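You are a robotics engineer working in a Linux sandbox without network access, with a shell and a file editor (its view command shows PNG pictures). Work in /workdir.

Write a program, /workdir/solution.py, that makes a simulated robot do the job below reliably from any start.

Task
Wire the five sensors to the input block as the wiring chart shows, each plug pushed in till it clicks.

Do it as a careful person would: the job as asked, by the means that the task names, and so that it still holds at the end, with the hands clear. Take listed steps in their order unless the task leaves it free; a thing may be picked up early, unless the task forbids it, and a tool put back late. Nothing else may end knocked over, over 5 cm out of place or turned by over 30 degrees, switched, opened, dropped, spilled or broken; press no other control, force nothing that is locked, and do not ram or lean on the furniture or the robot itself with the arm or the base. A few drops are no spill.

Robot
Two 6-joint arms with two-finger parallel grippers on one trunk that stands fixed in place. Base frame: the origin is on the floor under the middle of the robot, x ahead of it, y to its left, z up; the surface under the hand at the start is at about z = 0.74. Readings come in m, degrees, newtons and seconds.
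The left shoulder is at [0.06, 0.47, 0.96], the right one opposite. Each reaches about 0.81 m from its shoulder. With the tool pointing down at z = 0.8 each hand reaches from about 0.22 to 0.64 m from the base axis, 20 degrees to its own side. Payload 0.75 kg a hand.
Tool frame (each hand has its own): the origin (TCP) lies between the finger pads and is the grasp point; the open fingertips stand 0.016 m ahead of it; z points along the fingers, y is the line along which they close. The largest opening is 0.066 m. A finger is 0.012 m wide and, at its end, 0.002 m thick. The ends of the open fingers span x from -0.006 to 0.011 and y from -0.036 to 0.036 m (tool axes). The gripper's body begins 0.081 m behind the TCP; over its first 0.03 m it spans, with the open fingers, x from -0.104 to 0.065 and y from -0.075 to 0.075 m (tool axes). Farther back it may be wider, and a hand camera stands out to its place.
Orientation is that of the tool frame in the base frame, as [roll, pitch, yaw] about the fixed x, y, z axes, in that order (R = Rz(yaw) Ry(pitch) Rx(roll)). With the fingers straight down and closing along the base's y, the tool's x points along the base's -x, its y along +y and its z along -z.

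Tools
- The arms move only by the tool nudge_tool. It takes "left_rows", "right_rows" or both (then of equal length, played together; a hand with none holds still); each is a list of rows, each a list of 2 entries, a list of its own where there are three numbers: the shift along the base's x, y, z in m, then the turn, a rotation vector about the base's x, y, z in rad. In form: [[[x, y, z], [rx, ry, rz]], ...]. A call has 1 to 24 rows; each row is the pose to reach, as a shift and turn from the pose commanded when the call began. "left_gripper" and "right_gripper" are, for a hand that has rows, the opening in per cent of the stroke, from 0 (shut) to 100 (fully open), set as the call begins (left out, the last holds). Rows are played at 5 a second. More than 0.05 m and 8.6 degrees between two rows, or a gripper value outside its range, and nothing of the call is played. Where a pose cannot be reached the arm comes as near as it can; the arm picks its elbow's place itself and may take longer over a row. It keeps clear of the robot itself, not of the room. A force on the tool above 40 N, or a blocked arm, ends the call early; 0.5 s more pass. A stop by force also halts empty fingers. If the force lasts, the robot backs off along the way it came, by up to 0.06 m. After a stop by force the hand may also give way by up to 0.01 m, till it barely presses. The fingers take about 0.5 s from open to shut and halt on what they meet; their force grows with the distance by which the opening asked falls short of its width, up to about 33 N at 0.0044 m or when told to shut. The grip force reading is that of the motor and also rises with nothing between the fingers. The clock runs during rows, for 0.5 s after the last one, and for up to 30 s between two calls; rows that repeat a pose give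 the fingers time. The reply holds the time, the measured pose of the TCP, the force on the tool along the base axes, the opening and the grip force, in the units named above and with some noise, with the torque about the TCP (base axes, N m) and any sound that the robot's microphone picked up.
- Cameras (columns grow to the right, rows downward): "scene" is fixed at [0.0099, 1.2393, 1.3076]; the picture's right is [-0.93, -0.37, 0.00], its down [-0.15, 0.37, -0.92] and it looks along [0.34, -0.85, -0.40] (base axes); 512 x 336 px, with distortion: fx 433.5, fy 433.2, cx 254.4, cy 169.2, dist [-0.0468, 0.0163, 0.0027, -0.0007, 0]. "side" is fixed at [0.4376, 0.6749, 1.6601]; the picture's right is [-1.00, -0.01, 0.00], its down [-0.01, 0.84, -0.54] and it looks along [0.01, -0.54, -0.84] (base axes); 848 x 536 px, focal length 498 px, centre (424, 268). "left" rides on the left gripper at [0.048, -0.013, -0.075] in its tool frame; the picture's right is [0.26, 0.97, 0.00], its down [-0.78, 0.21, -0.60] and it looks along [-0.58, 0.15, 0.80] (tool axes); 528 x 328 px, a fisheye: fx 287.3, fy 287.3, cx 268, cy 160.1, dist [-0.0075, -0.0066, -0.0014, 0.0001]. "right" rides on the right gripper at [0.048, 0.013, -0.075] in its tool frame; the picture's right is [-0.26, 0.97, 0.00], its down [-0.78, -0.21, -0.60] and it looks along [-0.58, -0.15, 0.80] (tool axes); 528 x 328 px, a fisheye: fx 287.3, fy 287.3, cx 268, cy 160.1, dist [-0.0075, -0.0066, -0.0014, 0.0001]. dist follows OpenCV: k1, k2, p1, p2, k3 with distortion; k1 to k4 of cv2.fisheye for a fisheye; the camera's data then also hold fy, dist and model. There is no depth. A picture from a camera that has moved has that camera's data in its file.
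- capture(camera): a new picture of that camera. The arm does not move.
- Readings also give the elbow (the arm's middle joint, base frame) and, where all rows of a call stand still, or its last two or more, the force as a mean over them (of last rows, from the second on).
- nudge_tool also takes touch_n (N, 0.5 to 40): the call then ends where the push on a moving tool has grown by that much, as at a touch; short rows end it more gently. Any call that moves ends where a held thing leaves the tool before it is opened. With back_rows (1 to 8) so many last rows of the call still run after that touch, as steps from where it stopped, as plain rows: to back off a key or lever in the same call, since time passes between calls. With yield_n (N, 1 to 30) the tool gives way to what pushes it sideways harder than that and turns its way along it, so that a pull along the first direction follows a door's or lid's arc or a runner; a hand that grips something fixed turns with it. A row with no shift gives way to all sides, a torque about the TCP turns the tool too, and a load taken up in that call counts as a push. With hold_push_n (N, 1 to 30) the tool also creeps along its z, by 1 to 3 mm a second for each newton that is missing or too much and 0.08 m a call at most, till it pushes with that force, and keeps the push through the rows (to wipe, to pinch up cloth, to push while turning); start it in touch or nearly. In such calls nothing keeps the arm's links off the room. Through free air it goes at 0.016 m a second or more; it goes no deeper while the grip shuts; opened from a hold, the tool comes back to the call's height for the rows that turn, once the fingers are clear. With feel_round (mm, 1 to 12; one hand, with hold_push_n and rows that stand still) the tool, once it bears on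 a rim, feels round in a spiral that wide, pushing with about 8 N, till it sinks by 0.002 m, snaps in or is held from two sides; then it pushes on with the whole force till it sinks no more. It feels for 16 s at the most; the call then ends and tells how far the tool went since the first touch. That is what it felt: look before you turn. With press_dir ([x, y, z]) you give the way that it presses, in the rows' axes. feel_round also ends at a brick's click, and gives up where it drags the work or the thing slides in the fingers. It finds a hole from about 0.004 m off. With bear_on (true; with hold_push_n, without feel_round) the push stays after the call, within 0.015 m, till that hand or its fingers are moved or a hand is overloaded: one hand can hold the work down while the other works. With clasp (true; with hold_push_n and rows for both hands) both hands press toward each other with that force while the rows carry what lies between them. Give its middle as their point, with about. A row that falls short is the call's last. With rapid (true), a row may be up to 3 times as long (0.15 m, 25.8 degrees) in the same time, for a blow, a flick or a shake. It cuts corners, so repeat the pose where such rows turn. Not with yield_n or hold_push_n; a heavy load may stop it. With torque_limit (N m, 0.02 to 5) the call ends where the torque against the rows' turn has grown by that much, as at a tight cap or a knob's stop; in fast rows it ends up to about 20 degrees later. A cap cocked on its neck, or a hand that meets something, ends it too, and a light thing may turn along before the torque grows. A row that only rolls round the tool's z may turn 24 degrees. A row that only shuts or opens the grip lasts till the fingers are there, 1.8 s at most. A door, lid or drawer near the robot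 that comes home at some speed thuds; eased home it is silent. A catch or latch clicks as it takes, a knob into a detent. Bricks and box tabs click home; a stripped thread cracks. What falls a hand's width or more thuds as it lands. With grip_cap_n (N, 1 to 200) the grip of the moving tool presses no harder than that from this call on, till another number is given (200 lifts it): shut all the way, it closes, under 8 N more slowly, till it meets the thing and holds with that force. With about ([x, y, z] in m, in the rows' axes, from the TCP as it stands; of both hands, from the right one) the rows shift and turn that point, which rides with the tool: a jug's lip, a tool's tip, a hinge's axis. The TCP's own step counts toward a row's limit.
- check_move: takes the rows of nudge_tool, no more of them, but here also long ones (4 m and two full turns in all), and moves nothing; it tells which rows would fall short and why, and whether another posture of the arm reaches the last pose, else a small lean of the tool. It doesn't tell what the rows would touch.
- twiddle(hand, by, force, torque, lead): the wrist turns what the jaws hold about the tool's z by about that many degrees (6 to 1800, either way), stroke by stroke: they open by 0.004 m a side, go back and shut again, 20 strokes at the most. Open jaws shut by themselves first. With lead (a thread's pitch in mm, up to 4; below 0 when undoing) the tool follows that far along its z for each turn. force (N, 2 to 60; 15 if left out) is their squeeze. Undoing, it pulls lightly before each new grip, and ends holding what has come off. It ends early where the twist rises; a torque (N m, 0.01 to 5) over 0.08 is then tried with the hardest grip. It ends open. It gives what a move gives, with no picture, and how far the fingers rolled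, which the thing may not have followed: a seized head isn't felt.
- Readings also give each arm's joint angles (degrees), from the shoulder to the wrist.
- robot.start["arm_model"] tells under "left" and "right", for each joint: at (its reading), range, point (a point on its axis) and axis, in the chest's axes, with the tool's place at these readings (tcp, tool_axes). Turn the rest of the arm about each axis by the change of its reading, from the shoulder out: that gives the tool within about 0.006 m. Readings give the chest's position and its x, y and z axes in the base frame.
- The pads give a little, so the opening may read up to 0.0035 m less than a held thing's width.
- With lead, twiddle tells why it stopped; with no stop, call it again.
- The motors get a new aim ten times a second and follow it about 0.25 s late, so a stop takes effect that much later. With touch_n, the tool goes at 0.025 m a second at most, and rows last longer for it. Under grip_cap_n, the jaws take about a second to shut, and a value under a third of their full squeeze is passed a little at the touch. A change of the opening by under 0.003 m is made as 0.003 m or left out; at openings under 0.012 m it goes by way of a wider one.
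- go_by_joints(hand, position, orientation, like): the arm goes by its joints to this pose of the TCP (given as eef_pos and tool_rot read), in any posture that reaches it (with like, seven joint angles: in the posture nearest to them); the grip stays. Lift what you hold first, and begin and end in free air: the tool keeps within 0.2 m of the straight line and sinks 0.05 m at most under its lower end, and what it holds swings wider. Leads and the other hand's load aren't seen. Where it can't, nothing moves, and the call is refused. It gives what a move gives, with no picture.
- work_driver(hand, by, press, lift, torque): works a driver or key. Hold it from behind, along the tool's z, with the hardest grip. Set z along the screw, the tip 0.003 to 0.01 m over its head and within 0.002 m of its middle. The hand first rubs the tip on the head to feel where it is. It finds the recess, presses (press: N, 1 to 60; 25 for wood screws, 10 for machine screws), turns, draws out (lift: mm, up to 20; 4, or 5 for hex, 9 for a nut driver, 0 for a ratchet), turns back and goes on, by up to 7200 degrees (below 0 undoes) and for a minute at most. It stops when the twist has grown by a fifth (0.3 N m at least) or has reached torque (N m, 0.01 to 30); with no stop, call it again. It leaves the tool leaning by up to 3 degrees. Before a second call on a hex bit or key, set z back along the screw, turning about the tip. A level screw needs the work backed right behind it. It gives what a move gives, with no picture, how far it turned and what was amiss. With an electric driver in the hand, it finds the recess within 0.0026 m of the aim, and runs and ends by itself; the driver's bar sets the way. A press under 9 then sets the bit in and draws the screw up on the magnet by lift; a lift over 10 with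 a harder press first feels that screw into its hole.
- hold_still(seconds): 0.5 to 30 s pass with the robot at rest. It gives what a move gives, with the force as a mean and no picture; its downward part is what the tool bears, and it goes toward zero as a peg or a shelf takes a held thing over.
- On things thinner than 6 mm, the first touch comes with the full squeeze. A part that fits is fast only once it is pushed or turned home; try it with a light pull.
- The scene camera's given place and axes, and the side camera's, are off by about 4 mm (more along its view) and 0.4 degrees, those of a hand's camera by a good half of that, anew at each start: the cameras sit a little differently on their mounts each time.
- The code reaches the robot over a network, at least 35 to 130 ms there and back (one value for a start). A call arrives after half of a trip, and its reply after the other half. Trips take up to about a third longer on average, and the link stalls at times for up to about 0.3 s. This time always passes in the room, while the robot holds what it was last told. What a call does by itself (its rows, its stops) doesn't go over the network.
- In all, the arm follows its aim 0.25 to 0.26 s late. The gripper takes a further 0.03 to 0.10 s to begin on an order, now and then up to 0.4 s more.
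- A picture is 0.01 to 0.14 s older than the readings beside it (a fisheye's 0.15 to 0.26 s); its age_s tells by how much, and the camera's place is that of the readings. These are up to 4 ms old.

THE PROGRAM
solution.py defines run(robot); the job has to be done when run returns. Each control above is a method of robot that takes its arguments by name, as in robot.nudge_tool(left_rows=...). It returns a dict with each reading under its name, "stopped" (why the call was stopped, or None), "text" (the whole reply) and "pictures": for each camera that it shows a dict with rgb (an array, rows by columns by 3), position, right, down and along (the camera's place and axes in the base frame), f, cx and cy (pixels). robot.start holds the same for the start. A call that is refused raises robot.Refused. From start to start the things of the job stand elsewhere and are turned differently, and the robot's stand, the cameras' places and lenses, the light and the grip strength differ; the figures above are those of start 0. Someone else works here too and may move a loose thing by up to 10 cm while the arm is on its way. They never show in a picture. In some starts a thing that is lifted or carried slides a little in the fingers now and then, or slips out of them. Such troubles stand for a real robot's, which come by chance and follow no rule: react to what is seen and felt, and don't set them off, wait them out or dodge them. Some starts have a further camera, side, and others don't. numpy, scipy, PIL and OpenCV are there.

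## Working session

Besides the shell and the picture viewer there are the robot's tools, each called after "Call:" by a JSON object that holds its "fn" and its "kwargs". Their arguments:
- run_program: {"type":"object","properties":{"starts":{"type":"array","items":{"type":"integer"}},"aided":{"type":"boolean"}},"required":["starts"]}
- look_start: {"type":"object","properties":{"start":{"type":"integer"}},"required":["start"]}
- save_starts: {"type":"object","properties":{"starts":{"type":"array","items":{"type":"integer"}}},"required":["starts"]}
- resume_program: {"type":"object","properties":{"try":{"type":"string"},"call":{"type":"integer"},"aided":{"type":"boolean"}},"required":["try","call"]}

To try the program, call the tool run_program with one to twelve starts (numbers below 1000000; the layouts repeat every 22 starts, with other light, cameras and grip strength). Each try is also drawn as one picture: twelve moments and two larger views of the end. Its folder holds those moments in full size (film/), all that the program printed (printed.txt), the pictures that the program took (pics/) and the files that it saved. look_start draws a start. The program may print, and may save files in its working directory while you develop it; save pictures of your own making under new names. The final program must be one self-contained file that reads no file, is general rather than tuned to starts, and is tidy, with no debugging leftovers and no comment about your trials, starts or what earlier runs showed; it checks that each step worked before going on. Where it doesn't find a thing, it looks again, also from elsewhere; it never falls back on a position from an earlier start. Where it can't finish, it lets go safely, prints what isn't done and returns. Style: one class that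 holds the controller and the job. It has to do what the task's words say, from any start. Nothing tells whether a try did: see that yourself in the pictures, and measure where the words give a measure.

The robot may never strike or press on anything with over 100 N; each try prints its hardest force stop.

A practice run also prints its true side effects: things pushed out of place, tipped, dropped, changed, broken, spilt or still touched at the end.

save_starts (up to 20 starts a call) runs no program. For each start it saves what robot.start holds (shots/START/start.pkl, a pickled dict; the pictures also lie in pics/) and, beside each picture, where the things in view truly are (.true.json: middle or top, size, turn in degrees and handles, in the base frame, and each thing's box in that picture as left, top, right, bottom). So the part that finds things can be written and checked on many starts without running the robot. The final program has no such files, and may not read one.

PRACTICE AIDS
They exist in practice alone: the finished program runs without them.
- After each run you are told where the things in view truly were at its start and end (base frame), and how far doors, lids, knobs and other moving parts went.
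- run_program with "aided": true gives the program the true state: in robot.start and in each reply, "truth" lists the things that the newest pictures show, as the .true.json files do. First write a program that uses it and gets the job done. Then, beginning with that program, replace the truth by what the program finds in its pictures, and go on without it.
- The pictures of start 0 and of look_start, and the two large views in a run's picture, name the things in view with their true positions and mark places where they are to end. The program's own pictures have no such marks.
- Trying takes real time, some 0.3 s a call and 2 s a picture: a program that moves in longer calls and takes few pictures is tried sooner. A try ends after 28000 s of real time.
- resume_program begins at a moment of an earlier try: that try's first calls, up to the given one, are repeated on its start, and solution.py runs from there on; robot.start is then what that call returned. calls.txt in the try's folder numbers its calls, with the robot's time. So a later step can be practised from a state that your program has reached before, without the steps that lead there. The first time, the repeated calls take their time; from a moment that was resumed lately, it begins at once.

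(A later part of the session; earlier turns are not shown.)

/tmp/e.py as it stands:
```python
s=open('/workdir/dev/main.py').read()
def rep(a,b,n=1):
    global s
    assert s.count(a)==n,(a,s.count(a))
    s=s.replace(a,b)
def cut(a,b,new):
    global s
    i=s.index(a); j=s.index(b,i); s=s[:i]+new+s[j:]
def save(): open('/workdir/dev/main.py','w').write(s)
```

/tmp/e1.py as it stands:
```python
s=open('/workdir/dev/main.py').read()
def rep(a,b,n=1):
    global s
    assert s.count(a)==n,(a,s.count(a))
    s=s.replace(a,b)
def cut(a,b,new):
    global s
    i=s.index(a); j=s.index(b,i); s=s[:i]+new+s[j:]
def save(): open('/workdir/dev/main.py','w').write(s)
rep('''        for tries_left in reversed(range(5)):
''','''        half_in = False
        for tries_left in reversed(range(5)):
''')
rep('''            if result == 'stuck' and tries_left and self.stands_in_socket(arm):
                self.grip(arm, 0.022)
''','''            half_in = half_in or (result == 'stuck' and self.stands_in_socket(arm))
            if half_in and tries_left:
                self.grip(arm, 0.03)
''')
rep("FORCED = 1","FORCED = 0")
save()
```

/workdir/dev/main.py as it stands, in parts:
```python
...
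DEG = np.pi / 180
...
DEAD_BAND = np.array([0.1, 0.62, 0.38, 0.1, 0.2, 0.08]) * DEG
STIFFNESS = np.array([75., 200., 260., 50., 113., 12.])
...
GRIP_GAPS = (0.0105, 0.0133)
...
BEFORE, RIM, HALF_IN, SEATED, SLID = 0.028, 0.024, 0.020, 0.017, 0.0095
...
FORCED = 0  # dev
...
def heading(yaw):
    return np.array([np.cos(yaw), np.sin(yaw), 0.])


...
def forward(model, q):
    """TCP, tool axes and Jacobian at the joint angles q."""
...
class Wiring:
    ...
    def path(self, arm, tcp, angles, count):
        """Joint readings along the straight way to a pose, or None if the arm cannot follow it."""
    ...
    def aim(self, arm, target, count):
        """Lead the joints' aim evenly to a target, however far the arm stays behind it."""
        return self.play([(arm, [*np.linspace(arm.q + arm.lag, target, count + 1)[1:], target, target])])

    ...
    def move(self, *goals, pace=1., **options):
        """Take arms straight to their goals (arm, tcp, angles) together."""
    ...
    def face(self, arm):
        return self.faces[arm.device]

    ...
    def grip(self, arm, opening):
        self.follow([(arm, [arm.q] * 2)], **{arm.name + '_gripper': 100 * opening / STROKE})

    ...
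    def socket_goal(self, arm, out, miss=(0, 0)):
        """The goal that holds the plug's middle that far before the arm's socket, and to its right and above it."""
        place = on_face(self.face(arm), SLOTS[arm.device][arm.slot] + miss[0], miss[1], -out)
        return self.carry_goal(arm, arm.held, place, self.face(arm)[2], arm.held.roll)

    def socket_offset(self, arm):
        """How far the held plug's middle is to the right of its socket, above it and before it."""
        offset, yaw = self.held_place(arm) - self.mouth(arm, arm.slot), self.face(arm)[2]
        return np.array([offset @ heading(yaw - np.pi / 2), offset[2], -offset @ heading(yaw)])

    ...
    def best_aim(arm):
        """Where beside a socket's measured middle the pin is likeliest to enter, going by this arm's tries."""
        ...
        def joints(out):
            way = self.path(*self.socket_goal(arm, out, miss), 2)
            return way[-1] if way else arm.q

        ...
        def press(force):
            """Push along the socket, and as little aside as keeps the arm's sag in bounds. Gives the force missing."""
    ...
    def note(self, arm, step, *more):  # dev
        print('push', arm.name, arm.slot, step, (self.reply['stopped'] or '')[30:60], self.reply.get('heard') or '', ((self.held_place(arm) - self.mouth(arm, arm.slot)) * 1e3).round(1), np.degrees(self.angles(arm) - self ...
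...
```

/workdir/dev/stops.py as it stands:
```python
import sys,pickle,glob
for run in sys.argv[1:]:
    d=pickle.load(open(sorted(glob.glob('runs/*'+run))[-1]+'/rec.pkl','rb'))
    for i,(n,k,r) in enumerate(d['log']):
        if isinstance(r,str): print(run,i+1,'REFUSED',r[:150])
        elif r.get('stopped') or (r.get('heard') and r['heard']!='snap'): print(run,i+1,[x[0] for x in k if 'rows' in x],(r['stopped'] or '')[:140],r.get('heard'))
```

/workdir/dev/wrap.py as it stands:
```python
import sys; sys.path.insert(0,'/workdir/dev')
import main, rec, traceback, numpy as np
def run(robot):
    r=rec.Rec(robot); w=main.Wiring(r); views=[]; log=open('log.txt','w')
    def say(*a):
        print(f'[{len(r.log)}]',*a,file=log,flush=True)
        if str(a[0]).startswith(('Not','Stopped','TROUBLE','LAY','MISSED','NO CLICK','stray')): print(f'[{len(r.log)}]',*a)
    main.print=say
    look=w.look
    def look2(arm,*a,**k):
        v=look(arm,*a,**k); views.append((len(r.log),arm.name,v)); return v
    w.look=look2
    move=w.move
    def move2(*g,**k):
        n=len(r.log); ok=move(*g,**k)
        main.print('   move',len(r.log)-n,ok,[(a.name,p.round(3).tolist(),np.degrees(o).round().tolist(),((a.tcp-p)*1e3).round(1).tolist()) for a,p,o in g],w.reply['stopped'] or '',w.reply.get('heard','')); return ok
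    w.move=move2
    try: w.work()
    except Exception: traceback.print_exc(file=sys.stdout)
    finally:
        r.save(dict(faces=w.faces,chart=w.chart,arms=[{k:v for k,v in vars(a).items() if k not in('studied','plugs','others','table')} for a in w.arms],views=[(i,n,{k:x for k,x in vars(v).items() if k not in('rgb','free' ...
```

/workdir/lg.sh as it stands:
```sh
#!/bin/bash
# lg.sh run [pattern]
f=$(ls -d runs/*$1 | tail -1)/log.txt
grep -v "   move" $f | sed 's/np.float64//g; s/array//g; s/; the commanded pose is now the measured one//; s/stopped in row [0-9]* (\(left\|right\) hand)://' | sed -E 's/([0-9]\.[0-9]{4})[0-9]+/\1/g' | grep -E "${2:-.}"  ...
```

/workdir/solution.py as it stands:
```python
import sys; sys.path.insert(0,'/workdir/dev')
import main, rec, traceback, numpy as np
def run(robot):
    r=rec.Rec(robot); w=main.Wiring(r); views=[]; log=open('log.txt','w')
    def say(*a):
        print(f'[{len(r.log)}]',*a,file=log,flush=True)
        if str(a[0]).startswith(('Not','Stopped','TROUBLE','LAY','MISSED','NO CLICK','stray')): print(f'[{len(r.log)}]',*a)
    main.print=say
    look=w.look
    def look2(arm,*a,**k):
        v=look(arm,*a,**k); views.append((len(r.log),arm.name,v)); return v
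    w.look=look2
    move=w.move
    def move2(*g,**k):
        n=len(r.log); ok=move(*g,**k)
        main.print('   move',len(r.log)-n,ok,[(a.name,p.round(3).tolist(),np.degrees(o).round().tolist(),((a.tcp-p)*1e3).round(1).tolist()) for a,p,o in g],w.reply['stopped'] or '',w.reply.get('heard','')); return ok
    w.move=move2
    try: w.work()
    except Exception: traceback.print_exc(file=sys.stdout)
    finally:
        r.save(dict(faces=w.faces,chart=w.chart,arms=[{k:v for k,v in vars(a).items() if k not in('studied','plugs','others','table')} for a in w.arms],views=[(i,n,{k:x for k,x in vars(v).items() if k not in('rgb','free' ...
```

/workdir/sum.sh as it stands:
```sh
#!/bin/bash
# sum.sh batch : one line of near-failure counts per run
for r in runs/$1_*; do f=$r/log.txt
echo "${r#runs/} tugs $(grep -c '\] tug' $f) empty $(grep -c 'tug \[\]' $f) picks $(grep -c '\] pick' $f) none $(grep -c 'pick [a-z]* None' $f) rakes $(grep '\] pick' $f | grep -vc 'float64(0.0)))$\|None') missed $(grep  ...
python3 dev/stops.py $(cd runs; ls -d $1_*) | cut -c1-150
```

```bash
cd /workdir; cat /tmp/e.py - > /tmp/e1.py <<'EOF'
cut('''    def push(self, arm):''','''        def press(force):''','''    def socket_joints(self, arm, out, miss):
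        way = self.path(*self.socket_goal(arm, out, miss), 2)
        return way[-1] if way else arm.q

    def take_run_up(self, arm, out):
        """Draw back and come forward again towards that far before the socket, to take up the joints' slack."""
        for extra in (0.022, 0.009):
            self.move(self.socket_goal(arm, out + extra), pace=0.3)

    def steer(self, arm, out, miss, jacobian):
        """Edge up to that far before the socket. Gives how far the aim must lead, and the force that friction shows."""
        ahead = heading(self.face(arm)[2])
        for tries_left in (2, 1, 0):
            lead, drags = np.clip(np.linalg.solve(jacobian, np.r_[ahead, 0, 0, 0]) / 0.5, -1, 1) * DEAD_BAND, []
            for step in out + np.array([0.005, 0.0025, 0]):
                self.aim(arm, self.socket_joints(arm, step, miss) + lead, 2)
                lead += 0.55 * np.clip(self.socket_joints(arm, step, miss) - arm.q, -0.5 * DEG, 0.5 * DEG)
                drags.append(arm.force)
                self.note(arm, round(step, 4))  # dev
            if not tries_left or np.linalg.norm(self.socket_offset(arm)[:2] - miss) < 0.002:
                return lead, min(drags, key=lambda force: force @ ahead)
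            print('RESTEER', arm.name)  # dev
            self.take_run_up(arm, out)

    def push(self, arm):
        """Steer the plug into its socket and push ever harder till it clicks; a plug on the rim is not forced.

        Open fingers are steered about a plug that stands half in, and shut on it first.
        Gives 'click', 'rim', or 'stuck' where the hand went on past the rim without a click.
        """
        yaw, miss, clicks, anew = self.face(arm)[2], self.best_aim(arm), self.clicks, arm.gap > GRIP_GAPS[1]
        jacobian = forward(arm.model, self.socket_joints(arm, HALF_IN, miss) + arm.offset)[2]
        give = jacobian[:3].T / STIFFNESS[:, None]
        lead, drag = self.steer(arm, HALF_IN if anew else BEFORE, miss, jacobian)
        entry = self.socket_offset(arm)
        if anew:
            self.grip(arm, 0)
            self.note(arm, 'shut', arm.gap)  # dev

''')
rep("self.aim(arm, joints(out) + lead + give @ thrust, 3)","self.aim(arm, self.socket_joints(arm, out, miss) + lead + give @ thrust, 3)")
rep('''    def take_run_up(self, arm, out):
        """Draw back and come forward again towards that far before the socket, to take up the joints' slack."""
        for extra in (0.022, 0.009):
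            self.move(self.socket_goal(arm, out + extra), pace=0.3)

    def push_home''','''    def push_home''')
rep("0.028, 0.024, 0.020, 0.017, 0.0095","0.028, 0.0226, 0.020, 0.017, 0.0095")
rep("self.socket_offset(arm)[2] < RIM - 0.003 else","self.socket_offset(arm)[2] < RIM - 0.0015 else")
rep("return np.abs(shifts).max() < 0.003 and","return np.abs(shifts - 0.001).max() < 0.004 and")
rep('''                if FORCED and not anew and force >= 10 and entering and self.socket_offset(arm)[2] < 0.0205: self.aim(arm, arm.q, 2); return 'stuck'  # dev
''','')
rep('''        if FORCED: return True  # dev
''','')
rep("if not FORCED: print('NO CLICK'","print('NO CLICK'")
rep('''                if FORCED: raise  # dev
''','')
rep('''FORCED = 0  # dev
''','')
save()
EOF
python3 /tmp/e1.py; sed -n '/    def push(self/,/    def plug_in/p' dev/main.py; ./lg.sh 037_start322 "push right|try right" 150 | head -14
```

```text
    def push(self, arm):
        """Steer the plug into its socket and push ever harder till it clicks; a plug on the rim is not forced.

        Open fingers are steered about a plug that stands half in, and shut on it first.
        Gives 'click', 'rim', or 'stuck' where the hand went on past the rim without a click.
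        """
        yaw, miss, clicks, anew = self.face(arm)[2], self.best_aim(arm), self.clicks, arm.gap > GRIP_GAPS[1]
        jacobian = forward(arm.model, self.socket_joints(arm, HALF_IN, miss) + arm.offset)[2]
        give = jacobian[:3].T / STIFFNESS[:, None]
        lead, drag = self.steer(arm, HALF_IN if anew else BEFORE, miss, jacobian)
        entry = self.socket_offset(arm)
        if anew:
            self.grip(arm, 0)
            self.note(arm, 'shut', arm.gap)  # dev

        def press(force):
            """Push along the socket, and as little aside as keeps the arm's sag in bounds. Gives the force missing."""
            asides = sorted(range(-20, 21), key=abs)
            thrusts = [force * heading(yaw) + aside * heading(yaw + np.pi / 2) for aside in asides]
            thrust = min(thrusts, key=lambda thrust: max(np.linalg.norm(jacobian[:3] @ give @ thrust), MOST_SAG))
            out = np.clip(self.socket_offset(arm)[2] - 0.0015, 0.012, 0.022)
            self.aim(arm, self.socket_joints(arm, out, miss) + lead + give @ thrust, 3)
            self.note(arm, force, thrust.round(), (drag - arm.force).round())  # dev
            return thrust - (drag - arm.force)

        for forces in ((0, 5, 10, 14, 17, 20, 23, 26, 29, 32), (10, 20, 34), (10, 20, 38)):
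            for force in forces:
                missing = press(force)
                entering = SLID < self.socket_offset(arm)[2] < RIM
                if self.clicks > clicks or self.reply['stopped'] or (force >= 14 and not entering):
                    break
                if force >= 10 and entering:
                    lead += 0.4 * give @ np.clip(missing, -8, 8)
            if self.clicks > clicks or not entering:
                break
        if self.clicks > clicks:
            press(12)
        self.aim(arm, arm.q, 2)
        result = 'click' if self.clicks > clicks else 'stuck' if self.socket_offset(arm)[2] < RIM - 0.0015 else 'rim'
        if result != 'stuck' and not anew:
            arm.tries.append((entry[:2], result == 'click', arm.held))
        print('retry' if anew else 'try', arm.name, (miss * 1e3).round(1), (entry * 1e3).round(1), result, round(self.socket_offset(arm)[2], 4), force)  # dev
        return result

    def note(self, arm, step, *more):  # dev
        print('push', arm.name, arm.slot, step, (self.reply['stopped'] or '')[30:60], self.reply.get('heard') or '', ((self.held_place(arm) - self.mouth(arm, arm.slot)) * 1e3).round(1), np.degrees(self.angles(arm) - self.socket_goal(arm, 0)[2]).round(1), np.round(arm.force), *more)  # dev
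  # dev
    def stands_in_socket(self, arm):
        """Whether the plug in the fingers is seen standing half in its socket."""
        ahead = heading(self.face(arm)[2])
        shifts, sharpness = plug_ends(self.look(arm), self.mouth(arm, arm.slot) - HALF_IN * ahead, ahead)
        print('stands', arm.name, (shifts * 1e3).round(1), sharpness.round(2))  # dev
        return np.abs(shifts - 0.001).max() < 0.004 and sharpness.min() > 0.05

    def push_home(self, arm):
        """Push the held plug into its socket: a little aside where it misses, with a new hold where it sticks."""
        half_in = False
        for tries_left in reversed(range(5)):
            result = self.push(arm)
            if result == 'click':
                return True
            print('NO CLICK', arm.name, result)  # dev
            if result == 'rim': self.stands_in_socket(arm)  # dev
            half_in = half_in or (result == 'stuck' and self.stands_in_socket(arm))
            if half_in and tries_left:
                self.grip(arm, 0.03)
                hold = usual_hold(arm.held.tilt)
                hold.roll, hold.ends = self.socket_roll(arm, hold), arm.held.ends
                arm.held = arm.held if hold.roll is None else hold
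                self.take_run_up(arm, HALF_IN)
            else:
                self.take_run_up(arm, BEFORE)
                if result == 'stuck' or not self.firm(arm):
                    return False
        return False

    def plug_in(self, arms):
[92] push right 0 0.033   [-33.3  -0.9   0.1] [-0.2 -0.   0.1] [-11. -10.   2.]
[93] push right 0 0.0305   [-31.6  -0.2  -0.4] [ 0.4  0.1 -0.1] [-11. -10.   2.]
[94] push right 0 0.028   [-27.1  -0.8  -0.2] [ 0.4  0.1 -0.2] [-11. -10.   1.]
[95] push right 0 0   [-22.7  -0.3  -0.2] [-0.1 -0.2  0.1] [-13. -12.   3.] [0. 0. 0.] [ 2.  1. -2.]
[96] push right 0 5   [-20.3  -0.4  -0.3] [-0.5 -0.1  0. ] [-13.  -7.   4.] [5. 0. 0.] [ 2. -3. -3.]
[97] push right 0 10   [-19.5  -0.8  -0.2] [-0.2 -0.1 -0.2] [-13.  -4.   2.] [10.  0.  0.] [ 2. -6. -1.]
[98] push right 0 14   [-16.2  -0.9  -0. ] [-0.2  0.3 -0.1] [-21.  -6.  -1.] [14.  0.  0.] [10. -4.  1.]
[99] push right 0 17  the force on the tool passed  snap [-14.3  -0.2  -0. ] [-0.2  0.1 -0.2] [5. 4. 3.] [17.  0.  0.] [-16. -14.  -2.]
[100] push right 0 12   [-14.3  -1.   -0.3] [-0.2 -0.  -0.3] [-32. -17.   1.] [12.  0.  0.] [21.  7. -0.]
[101] try right [0. 0.] [ 0.3 -0.2 27.1] click 0.0144 17
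[180] push right 1 0.033   [-33.8  -0.1   1. ] [-0.2 -0.1  0.1] [-11.  -9.   0.]
[181] push right 1 0.0305   [-30.9   0.1   0.3] [-0.1 -0.1 -0.1] [-11. -10.   1.]
[182] push right 1 0.028   [-28.    0.    0.2] [ 0. -0. -0.] [-10. -10.   1.]
[183] push right 1 0   [-23.1  -0.7  -0.3] [-0.  -0.2 -0.2] [-14. -11.   1.] [0. 0. 0.] [ 3.  2. -1.]
```

```bash
cd /workdir; sed -i 's/\[2\] < RIM - 0.0015 else/[2] < RIM else/' dev/main.py; cp dev/main.py dev/main_v11.py; cp dev/wrap.py solution.py; python3 -c "import sys; sys.path.insert(0,'dev'); import main"
```

```text
(no output)
```

Call:
{"fn": "run_program", "kwargs": {"starts": [329,330,331,332,333,334,335,336,337,338,348,353]}}

```text
start 329: the program ran to its end; ended at 7 s after 9 calls; force stops 0; side effects: none; picture: runs/038_start329/film.png
truly, at the start (base frame, m): sensor lead middle [0.419, 0.118, 0.743]; sensor plug middle [0.401, 0.452, 0.747], turned 3.0 degrees; sensor plug middle [0.436, -0.216, 0.747], turned -176.0 degrees; sensor lead middle [0.536, 0.233, 0.743]; sensor plug middle [0.488, 0.561, 0.746], turned -179.0 degrees; sensor plug middle [0.601, -0.095, 0.746], turned 8.0 degrees; sensor lead middle [0.486, 0.155, 0.743]; sensor plug middle [0.48, 0.49, 0.747], turned 0.0 degrees; sensor plug middle [0.49, -0.18, 0.747], turned -179.0 degrees; sensor lead middle [0.526, 0.193, 0.744]; sensor plug middle [0.521, 0.527, 0.746], turned -176.0 degrees; sensor plug middle [0.521, -0.141, 0.746], turned -1.0 degrees; sensor lead middle [0.562, 0.098, 0.744]; sensor plug middle [0.582, 0.432, 0.746], turned 180.0 degrees; sensor plug middle [0.543, -0.236, 0.746], turned -3.0 degrees
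truly, at the end (base frame, m): sensor lead middle [0.419, 0.118, 0.743]; sensor plug middle [0.401, 0.452, 0.747], turned 3.0 degrees; sensor plug middle [0.436, -0.216, 0.747], turned -176.0 degrees; sensor lead middle [0.536, 0.233, 0.743]; sensor plug middle [0.488, 0.561, 0.746], turned -179.0 degrees; sensor plug middle [0.601, -0.095, 0.746], turned 8.0 degrees; sensor lead middle [0.486, 0.155, 0.743]; sensor plug middle [0.48, 0.49, 0.747], turned 0.0 degrees; sensor plug middle [0.49, -0.18, 0.747], turned -179.0 degrees; sensor lead middle [0.526, 0.193, 0.744]; sensor plug middle [0.521, 0.527, 0.746], turned -176.0 degrees; sensor plug middle [0.521, -0.141, 0.746], turned -1.0 degrees; sensor lead middle [0.562, 0.098, 0.744]; sensor plug middle [0.582, 0.432, 0.746], turned 180.0 degrees; sensor plug middle [0.543, -0.236, 0.746], turned -3.0 degrees
Traceback (most recent call last):
  File "/workdir/dev/main.py", line 1400, in work
    self.find_devices()
    ~~~~~~~~~~~~~~~~~^^
  File "/workdir/dev/main.py", line 749, in find_devices
    goals = [goal for goal in (self.face_goal(arm, *shot) for arm in found) if goal]
                              ^^^^^^^^^^^^^^^^^^^^^^^^^^^^^^^^^^^^^^^^^^^^^
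  File "/workdir/dev/main.py", line 749, in <genexpr>
    goals = [goal for goal in (self.face_goal(arm, *shot) for arm in found) if goal]
                               ~~~~~~~~~~~~~~^^^^^^^^^^^^
  File "/workdir/dev/main.py", line 719, in face_goal
    return self.first_free((arm, tcp, (yaw, tilt * DEG, -arm.side * roll * DEG))
           ~~~~~~~~~~~~~~~^^^^^^^^^^^^^^^^^^^^^^^^^^^^^^^^^^^^^^^^^^^^^^^^^^^^^^
  File "/workdir/dev/main.py", line 829, in first_free
    return next((goal for goal in goals if self.clear(*goal[1:], opening) and self.reachable(*goal)), None)
  File "/workdir/dev/main.py", line 829, in <genexpr>
    return next((goal for goal in goals if self.clear(*goal[1:], opening) and self.reachable(*goal)), None)
                                           ~~~~~~~~~~^^^^^^^^^^^^^^^^^^^^
  File "/workdir/dev/main.py", line 809, in clear
    u, w = local(self.face(arm), middle)
                 ~~~~~~~~~^^^^^
  File "/workdir/dev/main.py", line 780, in face
    return self.faces[arm.device]
           ~~~~~~~~~~^^^^^^^^^^^^
KeyError: 'block'
[9] Stopped: 'block'.
[9] Not wired: BEAM.
[9] Not wired: GUARD.
[9] Not wired: AIR.
[9] Not wired: DISC.
[9] Not wired: SPEED.

start 330: the program ran to its end; ended at 639 s after 430 calls; force stops 1, the hardest at 40 N; side effects: none; picture: runs/038_start330/film.png
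truly, at the start (base frame, m): sensor lead middle [0.353, 0.095, 0.744]; sensor plug middle [0.396, 0.426, 0.746], turned 170.0 degrees; sensor plug middle [0.34, -0.238, 0.746], turned -2.0 degrees; sensor lead middle [0.368, 0.172, 0.743]; sensor plug middle [0.346, 0.498, 0.747], turned -11.0 degrees; sensor plug middle [0.387, -0.158, 0.747], turned -176.0 degrees; sensor lead middle [0.484, 0.014, 0.743]; sensor plug middle [0.526, 0.346, 0.747], turned 175.0 degrees; sensor plug middle [0.428, -0.316, 0.747], turned 172.0 degrees; sensor lead middle [0.405, 0.098, 0.743]; sensor plug middle [0.412, 0.432, 0.747], turned 178.0 degrees; sensor plug middle [0.398, -0.237, 0.747], turned -3.0 degrees; sensor lead middle [0.453, 0.078, 0.744]; sensor plug middle [0.449, 0.412, 0.746], turned 2.0 degrees; sensor plug middle [0.51, -0.242, 0.747], turned -145.0 degrees
truly, at the end (base frame, m): sensor lead middle [0.443, 0.134, 0.764]; sensor plug middle [0.549, 0.396, 0.789], turned 86.0 degrees; sensor plug middle [0.549, -0.126, 0.79], turned 91.0 degrees; sensor lead middle [0.412, 0.072, 0.757]; sensor plug middle [0.55, 0.241, 0.79], turned -89.0 degrees; sensor plug middle [0.549, -0.084, 0.79], turned -95.0 degrees; sensor lead middle [0.457, 0.139, 0.757]; sensor plug middle [0.55, 0.345, 0.79], turned 89.0 degrees; sensor plug middle [0.55, 0.0, 0.79], turned -91.0 degrees; sensor lead middle [0.436, 0.048, 0.761]; sensor plug middle [0.549, 0.293, 0.789], turned 1.0 degrees; sensor plug middle [0.55, -0.21, 0.79], turned 39.0 degrees; sensor lead middle [0.438, 0.203, 0.758]; sensor plug middle [0.549, 0.449, 0.789], turned -84.0 degrees; sensor plug middle [0.55, -0.042, 0.789], turned -93.0 degrees
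[180] NO CLICK right rim

start 331: the program ran to its end; ended at 725 s after 487 calls; force stops 4, the hardest at 40 N; side effects: none; picture: runs/038_start331/film.png
truly, at the start (base frame, m): sensor lead middle [0.251, 0.132, 0.743]; sensor plug middle [0.236, 0.467, 0.747], turned 2.0 degrees; sensor plug middle [0.266, -0.202, 0.747], turned -176.0 degrees; sensor lead middle [0.252, 0.195, 0.744]; sensor plug middle [0.281, 0.519, 0.746], turned -171.0 degrees; sensor plug middle [0.302, -0.108, 0.751], turned 32.0 degrees; sensor lead middle [0.294, 0.119, 0.745]; sensor plug middle [0.28, 0.444, 0.747], turned 8.0 degrees; sensor plug middle [0.323, -0.206, 0.746], turned 179.0 degrees; sensor lead middle [0.444, 0.195, 0.743]; sensor plug middle [0.439, 0.53, 0.747], turned 1.0 degrees; sensor plug middle [0.448, -0.14, 0.747], turned -179.0 degrees; sensor lead middle [0.334, 0.046, 0.743]; sensor plug middle [0.398, 0.372, 0.747], turned 169.0 degrees; sensor plug middle [0.272, -0.28, 0.747], turned -8.0 degrees; wiring chart middle [0.658, 0.099, 0.873], turned -88.0 degrees
truly, at the end (base frame, m): sensor lead middle [0.347, 0.141, 0.764]; sensor plug middle [0.449, 0.397, 0.79], turned -88.0 degrees; sensor plug middle [0.45, -0.126, 0.79], turned -92.0 degrees; sensor lead middle [0.329, 0.137, 0.757]; sensor plug middle [0.45, 0.241, 0.79], turned -90.0 degrees; sensor plug middle [0.448, -0.083, 0.79], turned -93.0 degrees; sensor lead middle [0.35, 0.054, 0.761]; sensor plug middle [0.449, 0.293, 0.79], turned 91.0 degrees; sensor plug middle [0.448, -0.21, 0.789], turned 88.0 degrees; sensor lead middle [0.307, 0.142, 0.762]; sensor plug middle [0.449, 0.345, 0.789], turned 85.0 degrees; sensor plug middle [0.449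, 0.0, 0.789], turned 94.0 degrees; sensor lead middle [0.337, 0.195, 0.757]; sensor plug middle [0.449, 0.449, 0.789], turned 87.0 degrees; sensor plug middle [0.45, -0.041, 0.79], turned 92.0 degrees
[417] LAY DOWN right [ 0.269 -0.206  0.765]
[428] stray right [ 0.267 -0.208  0.747] [ 0.264 -0.21   0.747]

start 332: the program ran to its end; ended at 619 s after 398 calls; force stops 0; side effects: none; picture: runs/038_start332/film.png
truly, at the start (base frame, m): sensor lead middle [0.313, 0.132, 0.743]; sensor plug middle [0.298, 0.466, 0.747], turned 1.0 degrees; sensor plug middle [0.352, -0.198, 0.747], turned -162.0 degrees; sensor lead middle [0.345, 0.188, 0.743]; sensor plug middle [0.334, 0.522, 0.747], turned -177.0 degrees; sensor plug middle [0.357, -0.147, 0.747], turned -178.0 degrees; sensor lead middle [0.287, -0.01, 0.743]; sensor plug middle [0.278, 0.324, 0.746], turned -3.0 degrees; sensor plug middle [0.294, -0.344, 0.746], turned -179.0 degrees; sensor lead middle [0.391, 0.132, 0.743]; sensor plug middle [0.377, 0.466, 0.747], turned 2.0 degrees; sensor plug middle [0.404, -0.203, 0.747], turned -177.0 degrees; sensor lead middle [0.377, -0.001, 0.743]; sensor plug middle [0.358, 0.333, 0.747], turned -176.0 degrees; sensor plug middle [0.397, -0.336, 0.747], turned -176.0 degrees
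truly, at the end (base frame, m): sensor lead middle [0.384, 0.048, 0.763]; sensor plug middle [0.499, 0.293, 0.789], turned -11.0 degrees; sensor plug middle [0.5, -0.21, 0.79], turned -95.0 degrees; sensor lead middle [0.391, 0.203, 0.757]; sensor plug middle [0.5, 0.449, 0.79], turned -51.0 degrees; sensor plug middle [0.5, -0.042, 0.79], turned -97.0 degrees; sensor lead middle [0.365, 0.137, 0.759]; sensor plug middle [0.5, 0.345, 0.79], turned -86.0 degrees; sensor plug middle [0.5, 0.0, 0.79], turned -91.0 degrees; sensor lead middle [0.379, 0.104, 0.755]; sensor plug middle [0.5, 0.241, 0.79], turned 55.0 degrees; sensor plug middle [0.5, -0.084, 0.79], turned -106.0 degrees; sensor lead middle [0.398, 0.135, 0.759]; sensor plug middle [0.499, 0.397, 0.789], turned -32.0 degrees; sensor plug middle [0.5, -0.126, 0.79], turned 92.0 degrees

start 333: the program ran to its end; ended at 198 s after 126 calls; force stops 1, the hardest at 40 N; side effects: none; picture: runs/038_start333/film.png
truly, at the start (base frame, m): sensor lead middle [0.348, -0.031, 0.743]; sensor plug middle [0.339, 0.303, 0.747], turned 1.0 degrees; sensor plug middle [0.357, -0.366, 0.747], turned -177.0 degrees; sensor lead middle [0.386, 0.053, 0.743]; sensor plug middle [0.394, 0.387, 0.746], turned -178.0 degrees; sensor plug middle [0.386, -0.28, 0.746], turned 5.0 degrees; sensor lead middle [0.374, -0.032, 0.743]; sensor plug middle [0.374, 0.3, 0.747], turned -177.0 degrees; sensor plug middle [0.412, -0.361, 0.747], turned -175.0 degrees; sensor lead middle [0.463, -0.071, 0.743]; sensor plug middle [0.476, 0.264, 0.747], turned -3.0 degrees; sensor plug middle [0.449, -0.405, 0.747], turned 178.0 degrees; sensor lead middle [0.508, -0.01, 0.743]; sensor plug middle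 [0.532, 0.324, 0.747], turned 177.0 degrees; sensor plug middle [0.485, -0.344, 0.747], turned 176.0 degrees
truly, at the end (base frame, m): sensor lead middle [0.348, -0.031, 0.743]; sensor plug middle [0.339, 0.303, 0.747], turned 2.0 degrees; sensor plug middle [0.357, -0.366, 0.747], turned -179.0 degrees; sensor lead middle [0.386, 0.053, 0.743]; sensor plug middle [0.394, 0.387, 0.746], turned -178.0 degrees; sensor plug middle [0.386, -0.28, 0.746], turned 5.0 degrees; sensor lead middle [0.374, -0.032, 0.743]; sensor plug middle [0.374, 0.3, 0.747], turned -177.0 degrees; sensor plug middle [0.412, -0.361, 0.747], turned -175.0 degrees; sensor lead middle [0.457, -0.07, 0.743]; sensor plug middle [0.476, 0.264, 0.747], turned -4.0 degrees; sensor plug middle [0.449, -0.405, 0.747], turned 178.0 degrees; sensor lead middle [0.414, -0.057, 0.751]; sensor plug middle [0.55, 0.195, 0.79], turned 91.0 degrees; sensor plug middle [0.364, -0.368, 0.758], turned 121.0 degrees
[102] NO CLICK right stuck
[105] LAY DOWN right [ 0.369 -0.351  0.765]
[124] stray right [ 0.37  -0.355  0.747] None
Traceback (most recent call last):
  File "/workdir/dev/main.py", line 1405, in work
    self.wire(sensor, inputs[sensor])
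    ~~~~~~~~~^^^^^^^^^^^^^^^^^^^^^^^^
  File "/workdir/dev/main.py", line 1372, in wire
    self.take_other_end(*empty)
    ~~~~~~~~~~~~~~~~~~~^^^^^^^^
  File "/workdir/dev/main.py", line 1076, in take_other_end
    raise LookupError(f'a plug for the {arm.device} was not found')
LookupError: a plug for the block was not found
[124] Stopped: a plug for the block was not found.
[126] Not wired: BEAM.
[126] Not wired: GUARD.
[126] Not wired: AIR.
[126] Not wired: DISC.
[126] Not wired: SPEED.

start 334: the program ran to its end; ended at 564 s after 381 calls; force stops 0; side effects: none; picture: runs/038_start334/film.png
truly, at the start (base frame, m): sensor lead middle [0.298, 0.085, 0.743]; sensor plug middle [0.299, 0.42, 0.747], turned 0.0 degrees; sensor plug middle [0.297, -0.249, 0.747], turned -179.0 degrees; sensor lead middle [0.343, 0.125, 0.743]; sensor plug middle [0.334, 0.46, 0.747], turned -178.0 degrees; sensor plug middle [0.354, -0.21, 0.747], turned -178.0 degrees; sensor lead middle [0.461, -0.033, 0.743]; sensor plug middle [0.476, 0.302, 0.747], turned 180.0 degrees; sensor plug middle [0.444, -0.367, 0.747], turned 177.0 degrees; sensor lead middle [0.397, 0.101, 0.744]; sensor plug middle [0.407, 0.43, 0.746], turned 2.0 degrees; sensor plug middle [0.436, -0.226, 0.748], turned -161.0 degrees; sensor lead middle [0.417, 0.035, 0.743]; sensor plug middle [0.442, 0.368, 0.746], turned 176.0 degrees; sensor plug middle [0.396, -0.296, 0.746], turned -16.0 degrees
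truly, at the end (base frame, m): sensor lead middle [0.389, 0.001, 0.761]; sensor plug middle [0.5, 0.243, 0.79], turned -65.0 degrees; sensor plug middle [0.5, -0.26, 0.79], turned 171.0 degrees; sensor lead middle [0.396, 0.086, 0.759]; sensor plug middle [0.5, 0.347, 0.79], turned -86.0 degrees; sensor plug middle [0.5, -0.176, 0.79], turned -101.0 degrees; sensor lead middle [0.362, 0.095, 0.76]; sensor plug middle [0.5, 0.295, 0.789], turned 86.0 degrees; sensor plug middle [0.5, -0.05, 0.79], turned 102.0 degrees; sensor lead middle [0.375, 0.091, 0.759]; sensor plug middle [0.5, 0.191, 0.79], turned -90.0 degrees; sensor plug middle [0.498, -0.133, 0.79], turned -92.0 degrees; sensor lead middle [0.398, 0.135, 0.758]; sensor plug middle [0.5, 0.399, 0.79], turned 89.0 degrees; sensor plug middle [0.5, -0.092, 0.79], turned 91.0 degrees; wiring chart middle [0.708, 0.177, 0.873], turned -81.0 degrees

start 335: the program ran to its end; ended at 589 s after 392 calls; force stops 0; side effects: none; picture: runs/038_start335/film.png
truly, at the start (base frame, m): sensor lead middle [0.314, -0.091, 0.744]; sensor plug middle [0.319, 0.239, 0.747], turned -178.0 degrees; sensor plug middle [0.352, -0.421, 0.746], turned 6.0 degrees; sensor lead middle [0.268, 0.062, 0.743]; sensor plug middle [0.254, 0.394, 0.747], turned -176.0 degrees; sensor plug middle [0.316, -0.264, 0.747], turned -165.0 degrees; sensor lead middle [0.306, -0.013, 0.743]; sensor plug middle [0.325, 0.319, 0.746], turned -1.0 degrees; sensor plug middle [0.286, -0.344, 0.746], turned -170.0 degrees; sensor lead middle [0.388, 0.07, 0.743]; sensor plug middle [0.358, 0.397, 0.747], turned -174.0 degrees; sensor plug middle [0.437, -0.254, 0.747], turned -8.0 degrees; sensor lead middle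 [0.42, 0.024, 0.744]; sensor plug middle [0.441, 0.357, 0.746], turned 176.0 degrees; sensor plug middle [0.401, -0.31, 0.746], turned -3.0 degrees; wiring chart middle [0.671, -0.004, 0.873], turned -78.0 degrees
truly, at the end (base frame, m): sensor lead middle [0.348, 0.034, 0.762]; sensor plug middle [0.45, 0.297, 0.79], turned 90.0 degrees; sensor plug middle [0.45, -0.226, 0.79], turned 90.0 degrees; sensor lead middle [0.337, -0.052, 0.761]; sensor plug middle [0.45, 0.193, 0.79], turned -87.0 degrees; sensor plug middle [0.449, -0.31, 0.791], turned -66.0 degrees; sensor lead middle [0.298, -0.04, 0.758]; sensor plug middle [0.45, 0.141, 0.79], turned -88.0 degrees; sensor plug middle [0.45, -0.184, 0.79], turned -91.0 degrees; sensor lead middle [0.357, 0.073, 0.754]; sensor plug middle [0.45, 0.245, 0.79], turned 83.0 degrees; sensor plug middle [0.45, -0.1, 0.789], turned 95.0 degrees; sensor lead middle [0.341, 0.108, 0.759]; sensor plug middle [0.45, 0.349, 0.79], turned 90.0 degrees; sensor plug middle [0.45, -0.142, 0.79], turned 90.0 degrees

start 336: the program ran to its end; ended at 573 s after 387 calls; force stops 0; side effects: none; picture: runs/038_start336/film.png
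truly, at the start (base frame, m): sensor lead middle [0.31, 0.066, 0.743]; sensor plug middle [0.309, 0.401, 0.747], turned 0.0 degrees; sensor plug middle [0.311, -0.269, 0.747], turned -179.0 degrees; sensor lead middle [0.368, 0.121, 0.743]; sensor plug middle [0.371, 0.455, 0.747], turned -180.0 degrees; sensor plug middle [0.365, -0.214, 0.747], turned 180.0 degrees; sensor lead middle [0.415, 0.014, 0.743]; sensor plug middle [0.403, 0.349, 0.747], turned -174.0 degrees; sensor plug middle [0.426, -0.321, 0.747], turned -178.0 degrees; sensor lead middle [0.464, 0.156, 0.743]; sensor plug middle [0.46, 0.491, 0.746], turned 0.0 degrees; sensor plug middle [0.47, -0.178, 0.746], turned -173.0 degrees; sensor lead middle [0.467, 0.004, 0.744]; sensor plug middle [0.449, 0.337, 0.746], turned 0.0 degrees; sensor plug middle [0.498, -0.329, 0.746], turned -177.0 degrees; wiring chart middle [0.665, 0.094, 0.873], turned -92.0 degrees
truly, at the end (base frame, m): sensor lead middle [0.382, -0.005, 0.764]; sensor plug middle [0.499, 0.243, 0.789], turned -13.0 degrees; sensor plug middle [0.5, -0.26, 0.79], turned 81.0 degrees; sensor lead middle [0.361, 0.018, 0.758]; sensor plug middle [0.499, 0.191, 0.789], turned 8.0 degrees; sensor plug middle [0.5, -0.134, 0.79], turned 98.0 degrees; sensor lead middle [0.399, 0.089, 0.756]; sensor plug middle [0.499, 0.347, 0.79], turned 88.0 degrees; sensor plug middle [0.5, -0.176, 0.789], turned 95.0 degrees; sensor lead middle [0.391, 0.142, 0.757]; sensor plug middle [0.499, 0.399, 0.789], turned -53.0 degrees; sensor plug middle [0.5, -0.092, 0.79], turned -147.0 degrees; sensor lead middle [0.359, 0.107, 0.758]; sensor plug middle [0.5, 0.295, 0.79], turned -89.0 degrees; sensor plug middle [0.5, -0.05, 0.79], turned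 -92.0 degrees; wiring chart middle [0.665, 0.094, 0.873], turned -92.0 degrees

start 337: the program ran to its end; ended at 606 s after 401 calls; force stops 0; side effects: none; picture: runs/038_start337/film.png
truly, at the start (base frame, m): sensor lead middle [0.305, 0.037, 0.743]; sensor plug middle [0.312, 0.371, 0.747], turned -1.0 degrees; sensor plug middle [0.298, -0.298, 0.747], turned 180.0 degrees; sensor lead middle [0.345, 0.169, 0.743]; sensor plug middle [0.35, 0.504, 0.747], turned 180.0 degrees; sensor plug middle [0.342, -0.166, 0.747], turned 179.0 degrees; sensor lead middle [0.487, 0.015, 0.743]; sensor plug middle [0.476, 0.347, 0.747], turned 2.0 degrees; sensor plug middle [0.478, -0.318, 0.747], turned -180.0 degrees; sensor lead middle [0.467, 0.163, 0.743]; sensor plug middle [0.465, 0.498, 0.747], turned -1.0 degrees; sensor plug middle [0.472, -0.171, 0.747], turned -178.0 degrees; sensor lead middle [0.45, 0.096, 0.743]; sensor plug middle [0.441, 0.431, 0.747], turned -177.0 degrees; sensor plug middle [0.46, -0.238, 0.747], turned -178.0 degrees; wiring chart middle [0.748, 0.04, 0.873], turned -82.0 degrees
truly, at the end (base frame, m): sensor lead middle [0.396, 0.141, 0.761]; sensor plug middle [0.5, 0.397, 0.79], turned -83.0 degrees; sensor plug middle [0.499, -0.125, 0.789], turned -135.0 degrees; sensor lead middle [0.387, 0.043, 0.763]; sensor plug middle [0.5, 0.293, 0.79], turned -89.0 degrees; sensor plug middle [0.5, -0.21, 0.791], turned -31.0 degrees; sensor lead middle [0.394, 0.212, 0.761]; sensor plug middle [0.499, 0.449, 0.79], turned 89.0 degrees; sensor plug middle [0.499, -0.041, 0.789], turned -112.0 degrees; sensor lead middle [0.432, 0.17, 0.758]; sensor plug middle [0.5, 0.345, 0.79], turned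 89.0 degrees; sensor plug middle [0.5, 0.0, 0.79], turned -91.0 degrees; sensor lead middle [0.391, 0.097, 0.756]; sensor plug middle [0.5, 0.241, 0.79], turned 89.0 degrees; sensor plug middle [0.5, -0.084, 0.79], turned 149.0 degrees

start 338: the program ran to its end; ended at 597 s after 386 calls; force stops 1, the hardest at 40 N; side effects: none; picture: runs/038_start338/film.png
truly, at the start (base frame, m): sensor lead middle [0.379, -0.041, 0.744]; sensor plug middle [0.367, 0.292, 0.746], turned 1.0 degrees; sensor plug middle [0.391, -0.374, 0.746], turned 176.0 degrees; sensor lead middle [0.383, 0.029, 0.745]; sensor plug middle [0.373, 0.363, 0.746], turned 1.0 degrees; sensor plug middle [0.433, -0.3, 0.746], turned -161.0 degrees; sensor lead middle [0.445, 0.021, 0.743]; sensor plug middle [0.417, 0.354, 0.746], turned 4.0 degrees; sensor plug middle [0.457, -0.31, 0.746], turned 172.0 degrees; sensor lead middle [0.457, 0.103, 0.744]; sensor plug middle [0.436, 0.436, 0.746], turned -177.0 degrees; sensor plug middle [0.494, -0.226, 0.746], turned 12.0 degrees; sensor lead middle [0.522, 0.036, 0.743]; sensor plug middle [0.518, 0.371, 0.747], turned -178.0 degrees; sensor plug middle [0.529, -0.299, 0.747], turned -179.0 degrees; wiring chart middle [0.783, 0.063, 0.873], turned -100.0 degrees
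truly, at the end (base frame, m): sensor lead middle [0.441, -0.018, 0.761]; sensor plug middle [0.55, 0.243, 0.79], turned -90.0 degrees; sensor plug middle [0.55, -0.26, 0.79], turned -92.0 degrees; sensor lead middle [0.443, 0.085, 0.767]; sensor plug middle [0.55, 0.347, 0.79], turned -90.0 degrees; sensor plug middle [0.55, -0.175, 0.79], turned -88.0 degrees; sensor lead middle [0.427, 0.042, 0.762]; sensor plug middle [0.549, 0.192, 0.789], turned -91.0 degrees; sensor plug middle [0.55, -0.134, 0.789], turned -90.0 degrees; sensor lead middle [0.438, 0.151, 0.757]; sensor plug middle [0.549, 0.399, 0.789], turned 86.0 degrees; sensor plug middle [0.55, -0.092, 0.79], turned 90.0 degrees; sensor lead middle [0.488, 0.098, 0.759]; sensor plug middle [0.55, 0.295, 0.79], turned 89.0 degrees; sensor plug middle [0.55, -0.05, 0.79], turned 89.0 degrees

start 348: the program ran to its end; ended at 573 s after 382 calls; force stops 0; side effects: none; picture: runs/038_start348/film.png
truly, at the start (base frame, m): sensor lead middle [0.4, -0.187, 0.743]; sensor plug middle [0.369, 0.146, 0.747], turned 5.0 degrees; sensor plug middle [0.431, -0.52, 0.747], turned -174.0 degrees; sensor lead middle [0.342, -0.063, 0.743]; sensor plug middle [0.334, 0.271, 0.747], turned -178.0 degrees; sensor plug middle [0.352, -0.398, 0.747], turned -178.0 degrees; sensor lead middle [0.523, 0.029, 0.743]; sensor plug middle [0.532, 0.362, 0.747], turned 175.0 degrees; sensor plug middle [0.522, -0.303, 0.747], turned -178.0 degrees; sensor lead middle [0.46, -0.06, 0.743]; sensor plug middle [0.463, 0.275, 0.747], turned -1.0 degrees; sensor plug middle [0.457, -0.395, 0.747], turned -180.0 degrees; sensor lead middle [0.537, -0.064, 0.744]; sensor plug middle [0.551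, 0.269, 0.746], turned 178.0 degrees; sensor plug middle [0.538, -0.399, 0.746], turned 0.0 degrees
truly, at the end (base frame, m): sensor lead middle [0.393, -0.067, 0.758]; sensor plug middle [0.55, 0.091, 0.79], turned -3.0 degrees; sensor plug middle [0.55, -0.234, 0.79], turned 107.0 degrees; sensor lead middle [0.449, -0.015, 0.759]; sensor plug middle [0.55, 0.247, 0.79], turned -65.0 degrees; sensor plug middle [0.55, -0.276, 0.79], turned -151.0 degrees; sensor lead middle [0.463, 0.051, 0.757]; sensor plug middle [0.549, 0.299, 0.79], turned -92.0 degrees; sensor plug middle [0.549, -0.192, 0.789], turned -95.0 degrees; sensor lead middle [0.439, -0.108, 0.757]; sensor plug middle [0.55, 0.143, 0.79], turned 73.0 degrees; sensor plug middle [0.55, -0.36, 0.79], turned 116.0 degrees; sensor lead middle [0.484, 0.015, 0.758]; sensor plug middle [0.55, 0.195, 0.79], turned 90.0 degrees; sensor plug middle [0.549, -0.15, 0.789], turned 95.0 degrees

start 353: the program ran to its end; ended at 597 s after 399 calls; force stops 2, the hardest at 40 N; side effects: none; picture: runs/038_start353/film.png
truly, at the start (base frame, m): sensor lead middle [0.251, 0.132, 0.743]; sensor plug middle [0.236, 0.467, 0.747], turned 2.0 degrees; sensor plug middle [0.266, -0.202, 0.747], turned -176.0 degrees; sensor lead middle [0.252, 0.195, 0.744]; sensor plug middle [0.281, 0.519, 0.746], turned -171.0 degrees; sensor plug middle [0.302, -0.108, 0.751], turned 32.0 degrees; sensor lead middle [0.294, 0.119, 0.745]; sensor plug middle [0.28, 0.444, 0.747], turned 8.0 degrees; sensor plug middle [0.323, -0.206, 0.746], turned 179.0 degrees; sensor lead middle [0.444, 0.195, 0.743]; sensor plug middle [0.439, 0.529, 0.747], turned 1.0 degrees; sensor plug middle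 [0.448, -0.14, 0.747], turned -179.0 degrees; sensor lead middle [0.334, 0.046, 0.743]; sensor plug middle [0.398, 0.372, 0.747], turned 169.0 degrees; sensor plug middle [0.272, -0.28, 0.747], turned -8.0 degrees; wiring chart middle [0.658, 0.099, 0.873], turned -88.0 degrees
truly, at the end (base frame, m): sensor lead middle [0.336, 0.049, 0.762]; sensor plug middle [0.45, 0.293, 0.79], turned -90.0 degrees; sensor plug middle [0.45, -0.21, 0.79], turned -92.0 degrees; sensor lead middle [0.331, 0.138, 0.757]; sensor plug middle [0.449, 0.242, 0.79], turned -88.0 degrees; sensor plug middle [0.45, -0.084, 0.79], turned -92.0 degrees; sensor lead middle [0.344, 0.14, 0.761]; sensor plug middle [0.45, 0.397, 0.79], turned -88.0 degrees; sensor plug middle [0.45, -0.126, 0.79], turned -92.0 degrees; sensor lead middle [0.32, 0.131, 0.76]; sensor plug middle [0.449, 0.345, 0.789], turned 85.0 degrees; sensor plug middle [0.449, 0.0, 0.789], turned 95.0 degrees; sensor lead middle [0.334, 0.2, 0.757]; sensor plug middle [0.45, 0.448, 0.79], turned 90.0 degrees; sensor plug middle [0.449, -0.041, 0.79], turned 90.0 degrees
```

```bash
cd /workdir; ./sum.sh 038 | cut -c1-125; grep -H "stands\|retry\|SNAG\|RESTEER" runs/038_*/log.txt | sed 's/runs.038_//; s/.log.txt//' | cut -c1-120
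```

```text
038_start329 tugs 0 empty 0 picks 0 none 0 rakes 0 missed 0 noclick 0 lay 0 trouble 0 calib 0 rechecks 0
038_start330 tugs 4 empty 0 picks 10 none 0 rakes 1 missed 0 noclick 1 lay 0 trouble 0 calib 2 rechecks 2
038_start331 tugs 11 empty 2 picks 12 none 0 rakes 1 missed 0 noclick 0 lay 1 trouble 0 calib 2 rechecks 2
038_start332 tugs 4 empty 0 picks 10 none 0 rakes 1 missed 0 noclick 0 lay 0 trouble 0 calib 2 rechecks 2
038_start333 tugs 1 empty 0 picks 2 none 0 rakes 0 missed 0 noclick 1 lay 1 trouble 0 calib 2 rechecks 0
038_start334 tugs 4 empty 0 picks 10 none 0 rakes 0 missed 0 noclick 0 lay 0 trouble 0 calib 2 rechecks 2
038_start335 tugs 6 empty 0 picks 10 none 0 rakes 1 missed 0 noclick 0 lay 0 trouble 0 calib 2 rechecks 2
038_start336 tugs 4 empty 0 picks 10 none 0 rakes 1 missed 0 noclick 0 lay 0 trouble 0 calib 2 rechecks 2
038_start337 tugs 4 empty 0 picks 10 none 0 rakes 1 missed 0 noclick 0 lay 0 trouble 0 calib 2 rechecks 2
038_start338 tugs 4 empty 0 picks 10 none 0 rakes 0 missed 0 noclick 0 lay 0 trouble 0 calib 2 rechecks 2
038_start348 tugs 4 empty 0 picks 10 none 0 rakes 1 missed 0 noclick 0 lay 0 trouble 0 calib 2 rechecks 2
038_start353 tugs 5 empty 1 picks 10 none 0 rakes 1 missed 0 noclick 0 lay 0 trouble 0 calib 2 rechecks 2
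038_start330 192 ['r'] stopped in row 3 (right hand): the force on the tool passed its limit at 40 N (the readings are from a
038_start331 103 ['r'] stopped in row 4 (right hand): the force on the tool passed its limit at 40 N (the readings are from a
038_start331 175 ['r'] stopped in row 4 (right hand): the force on the tool passed its limit at 40 N (the readings are from a
038_start331 258 ['r'] stopped in row 3 (right hand): the force on the tool passed its limit at 40 N (the readings are from a
038_start331 261 ['r'] stopped in row 4 (right hand): the force on the tool passed its limit at 40 N (the readings are from a
038_start333 101 ['r'] stopped in row 4 (right hand): the force on the tool passed its limit at 40 N (the readings are from a
038_start333 109 ['r'] stopped in row 3 (right hand): the force on the tool changed by as much as was asked; the commanded po
038_start338 167 ['r'] stopped in row 3 (right hand): the force on the tool passed its limit at 40 N (the readings are from a
038_start353 103 ['r'] stopped in row 3 (right hand): the force on the tool passed its limit at 40 N (the readings are from a
038_start353 176 ['r'] stopped in row 5 (right hand): the force on the tool passed its limit at 40 N (the readings are from a
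start330:[181] stands right [-5.9 -1.6] [0.08 0.07]
start333:[103] stands right [1.6 0.5] [0.01 0.18]
```

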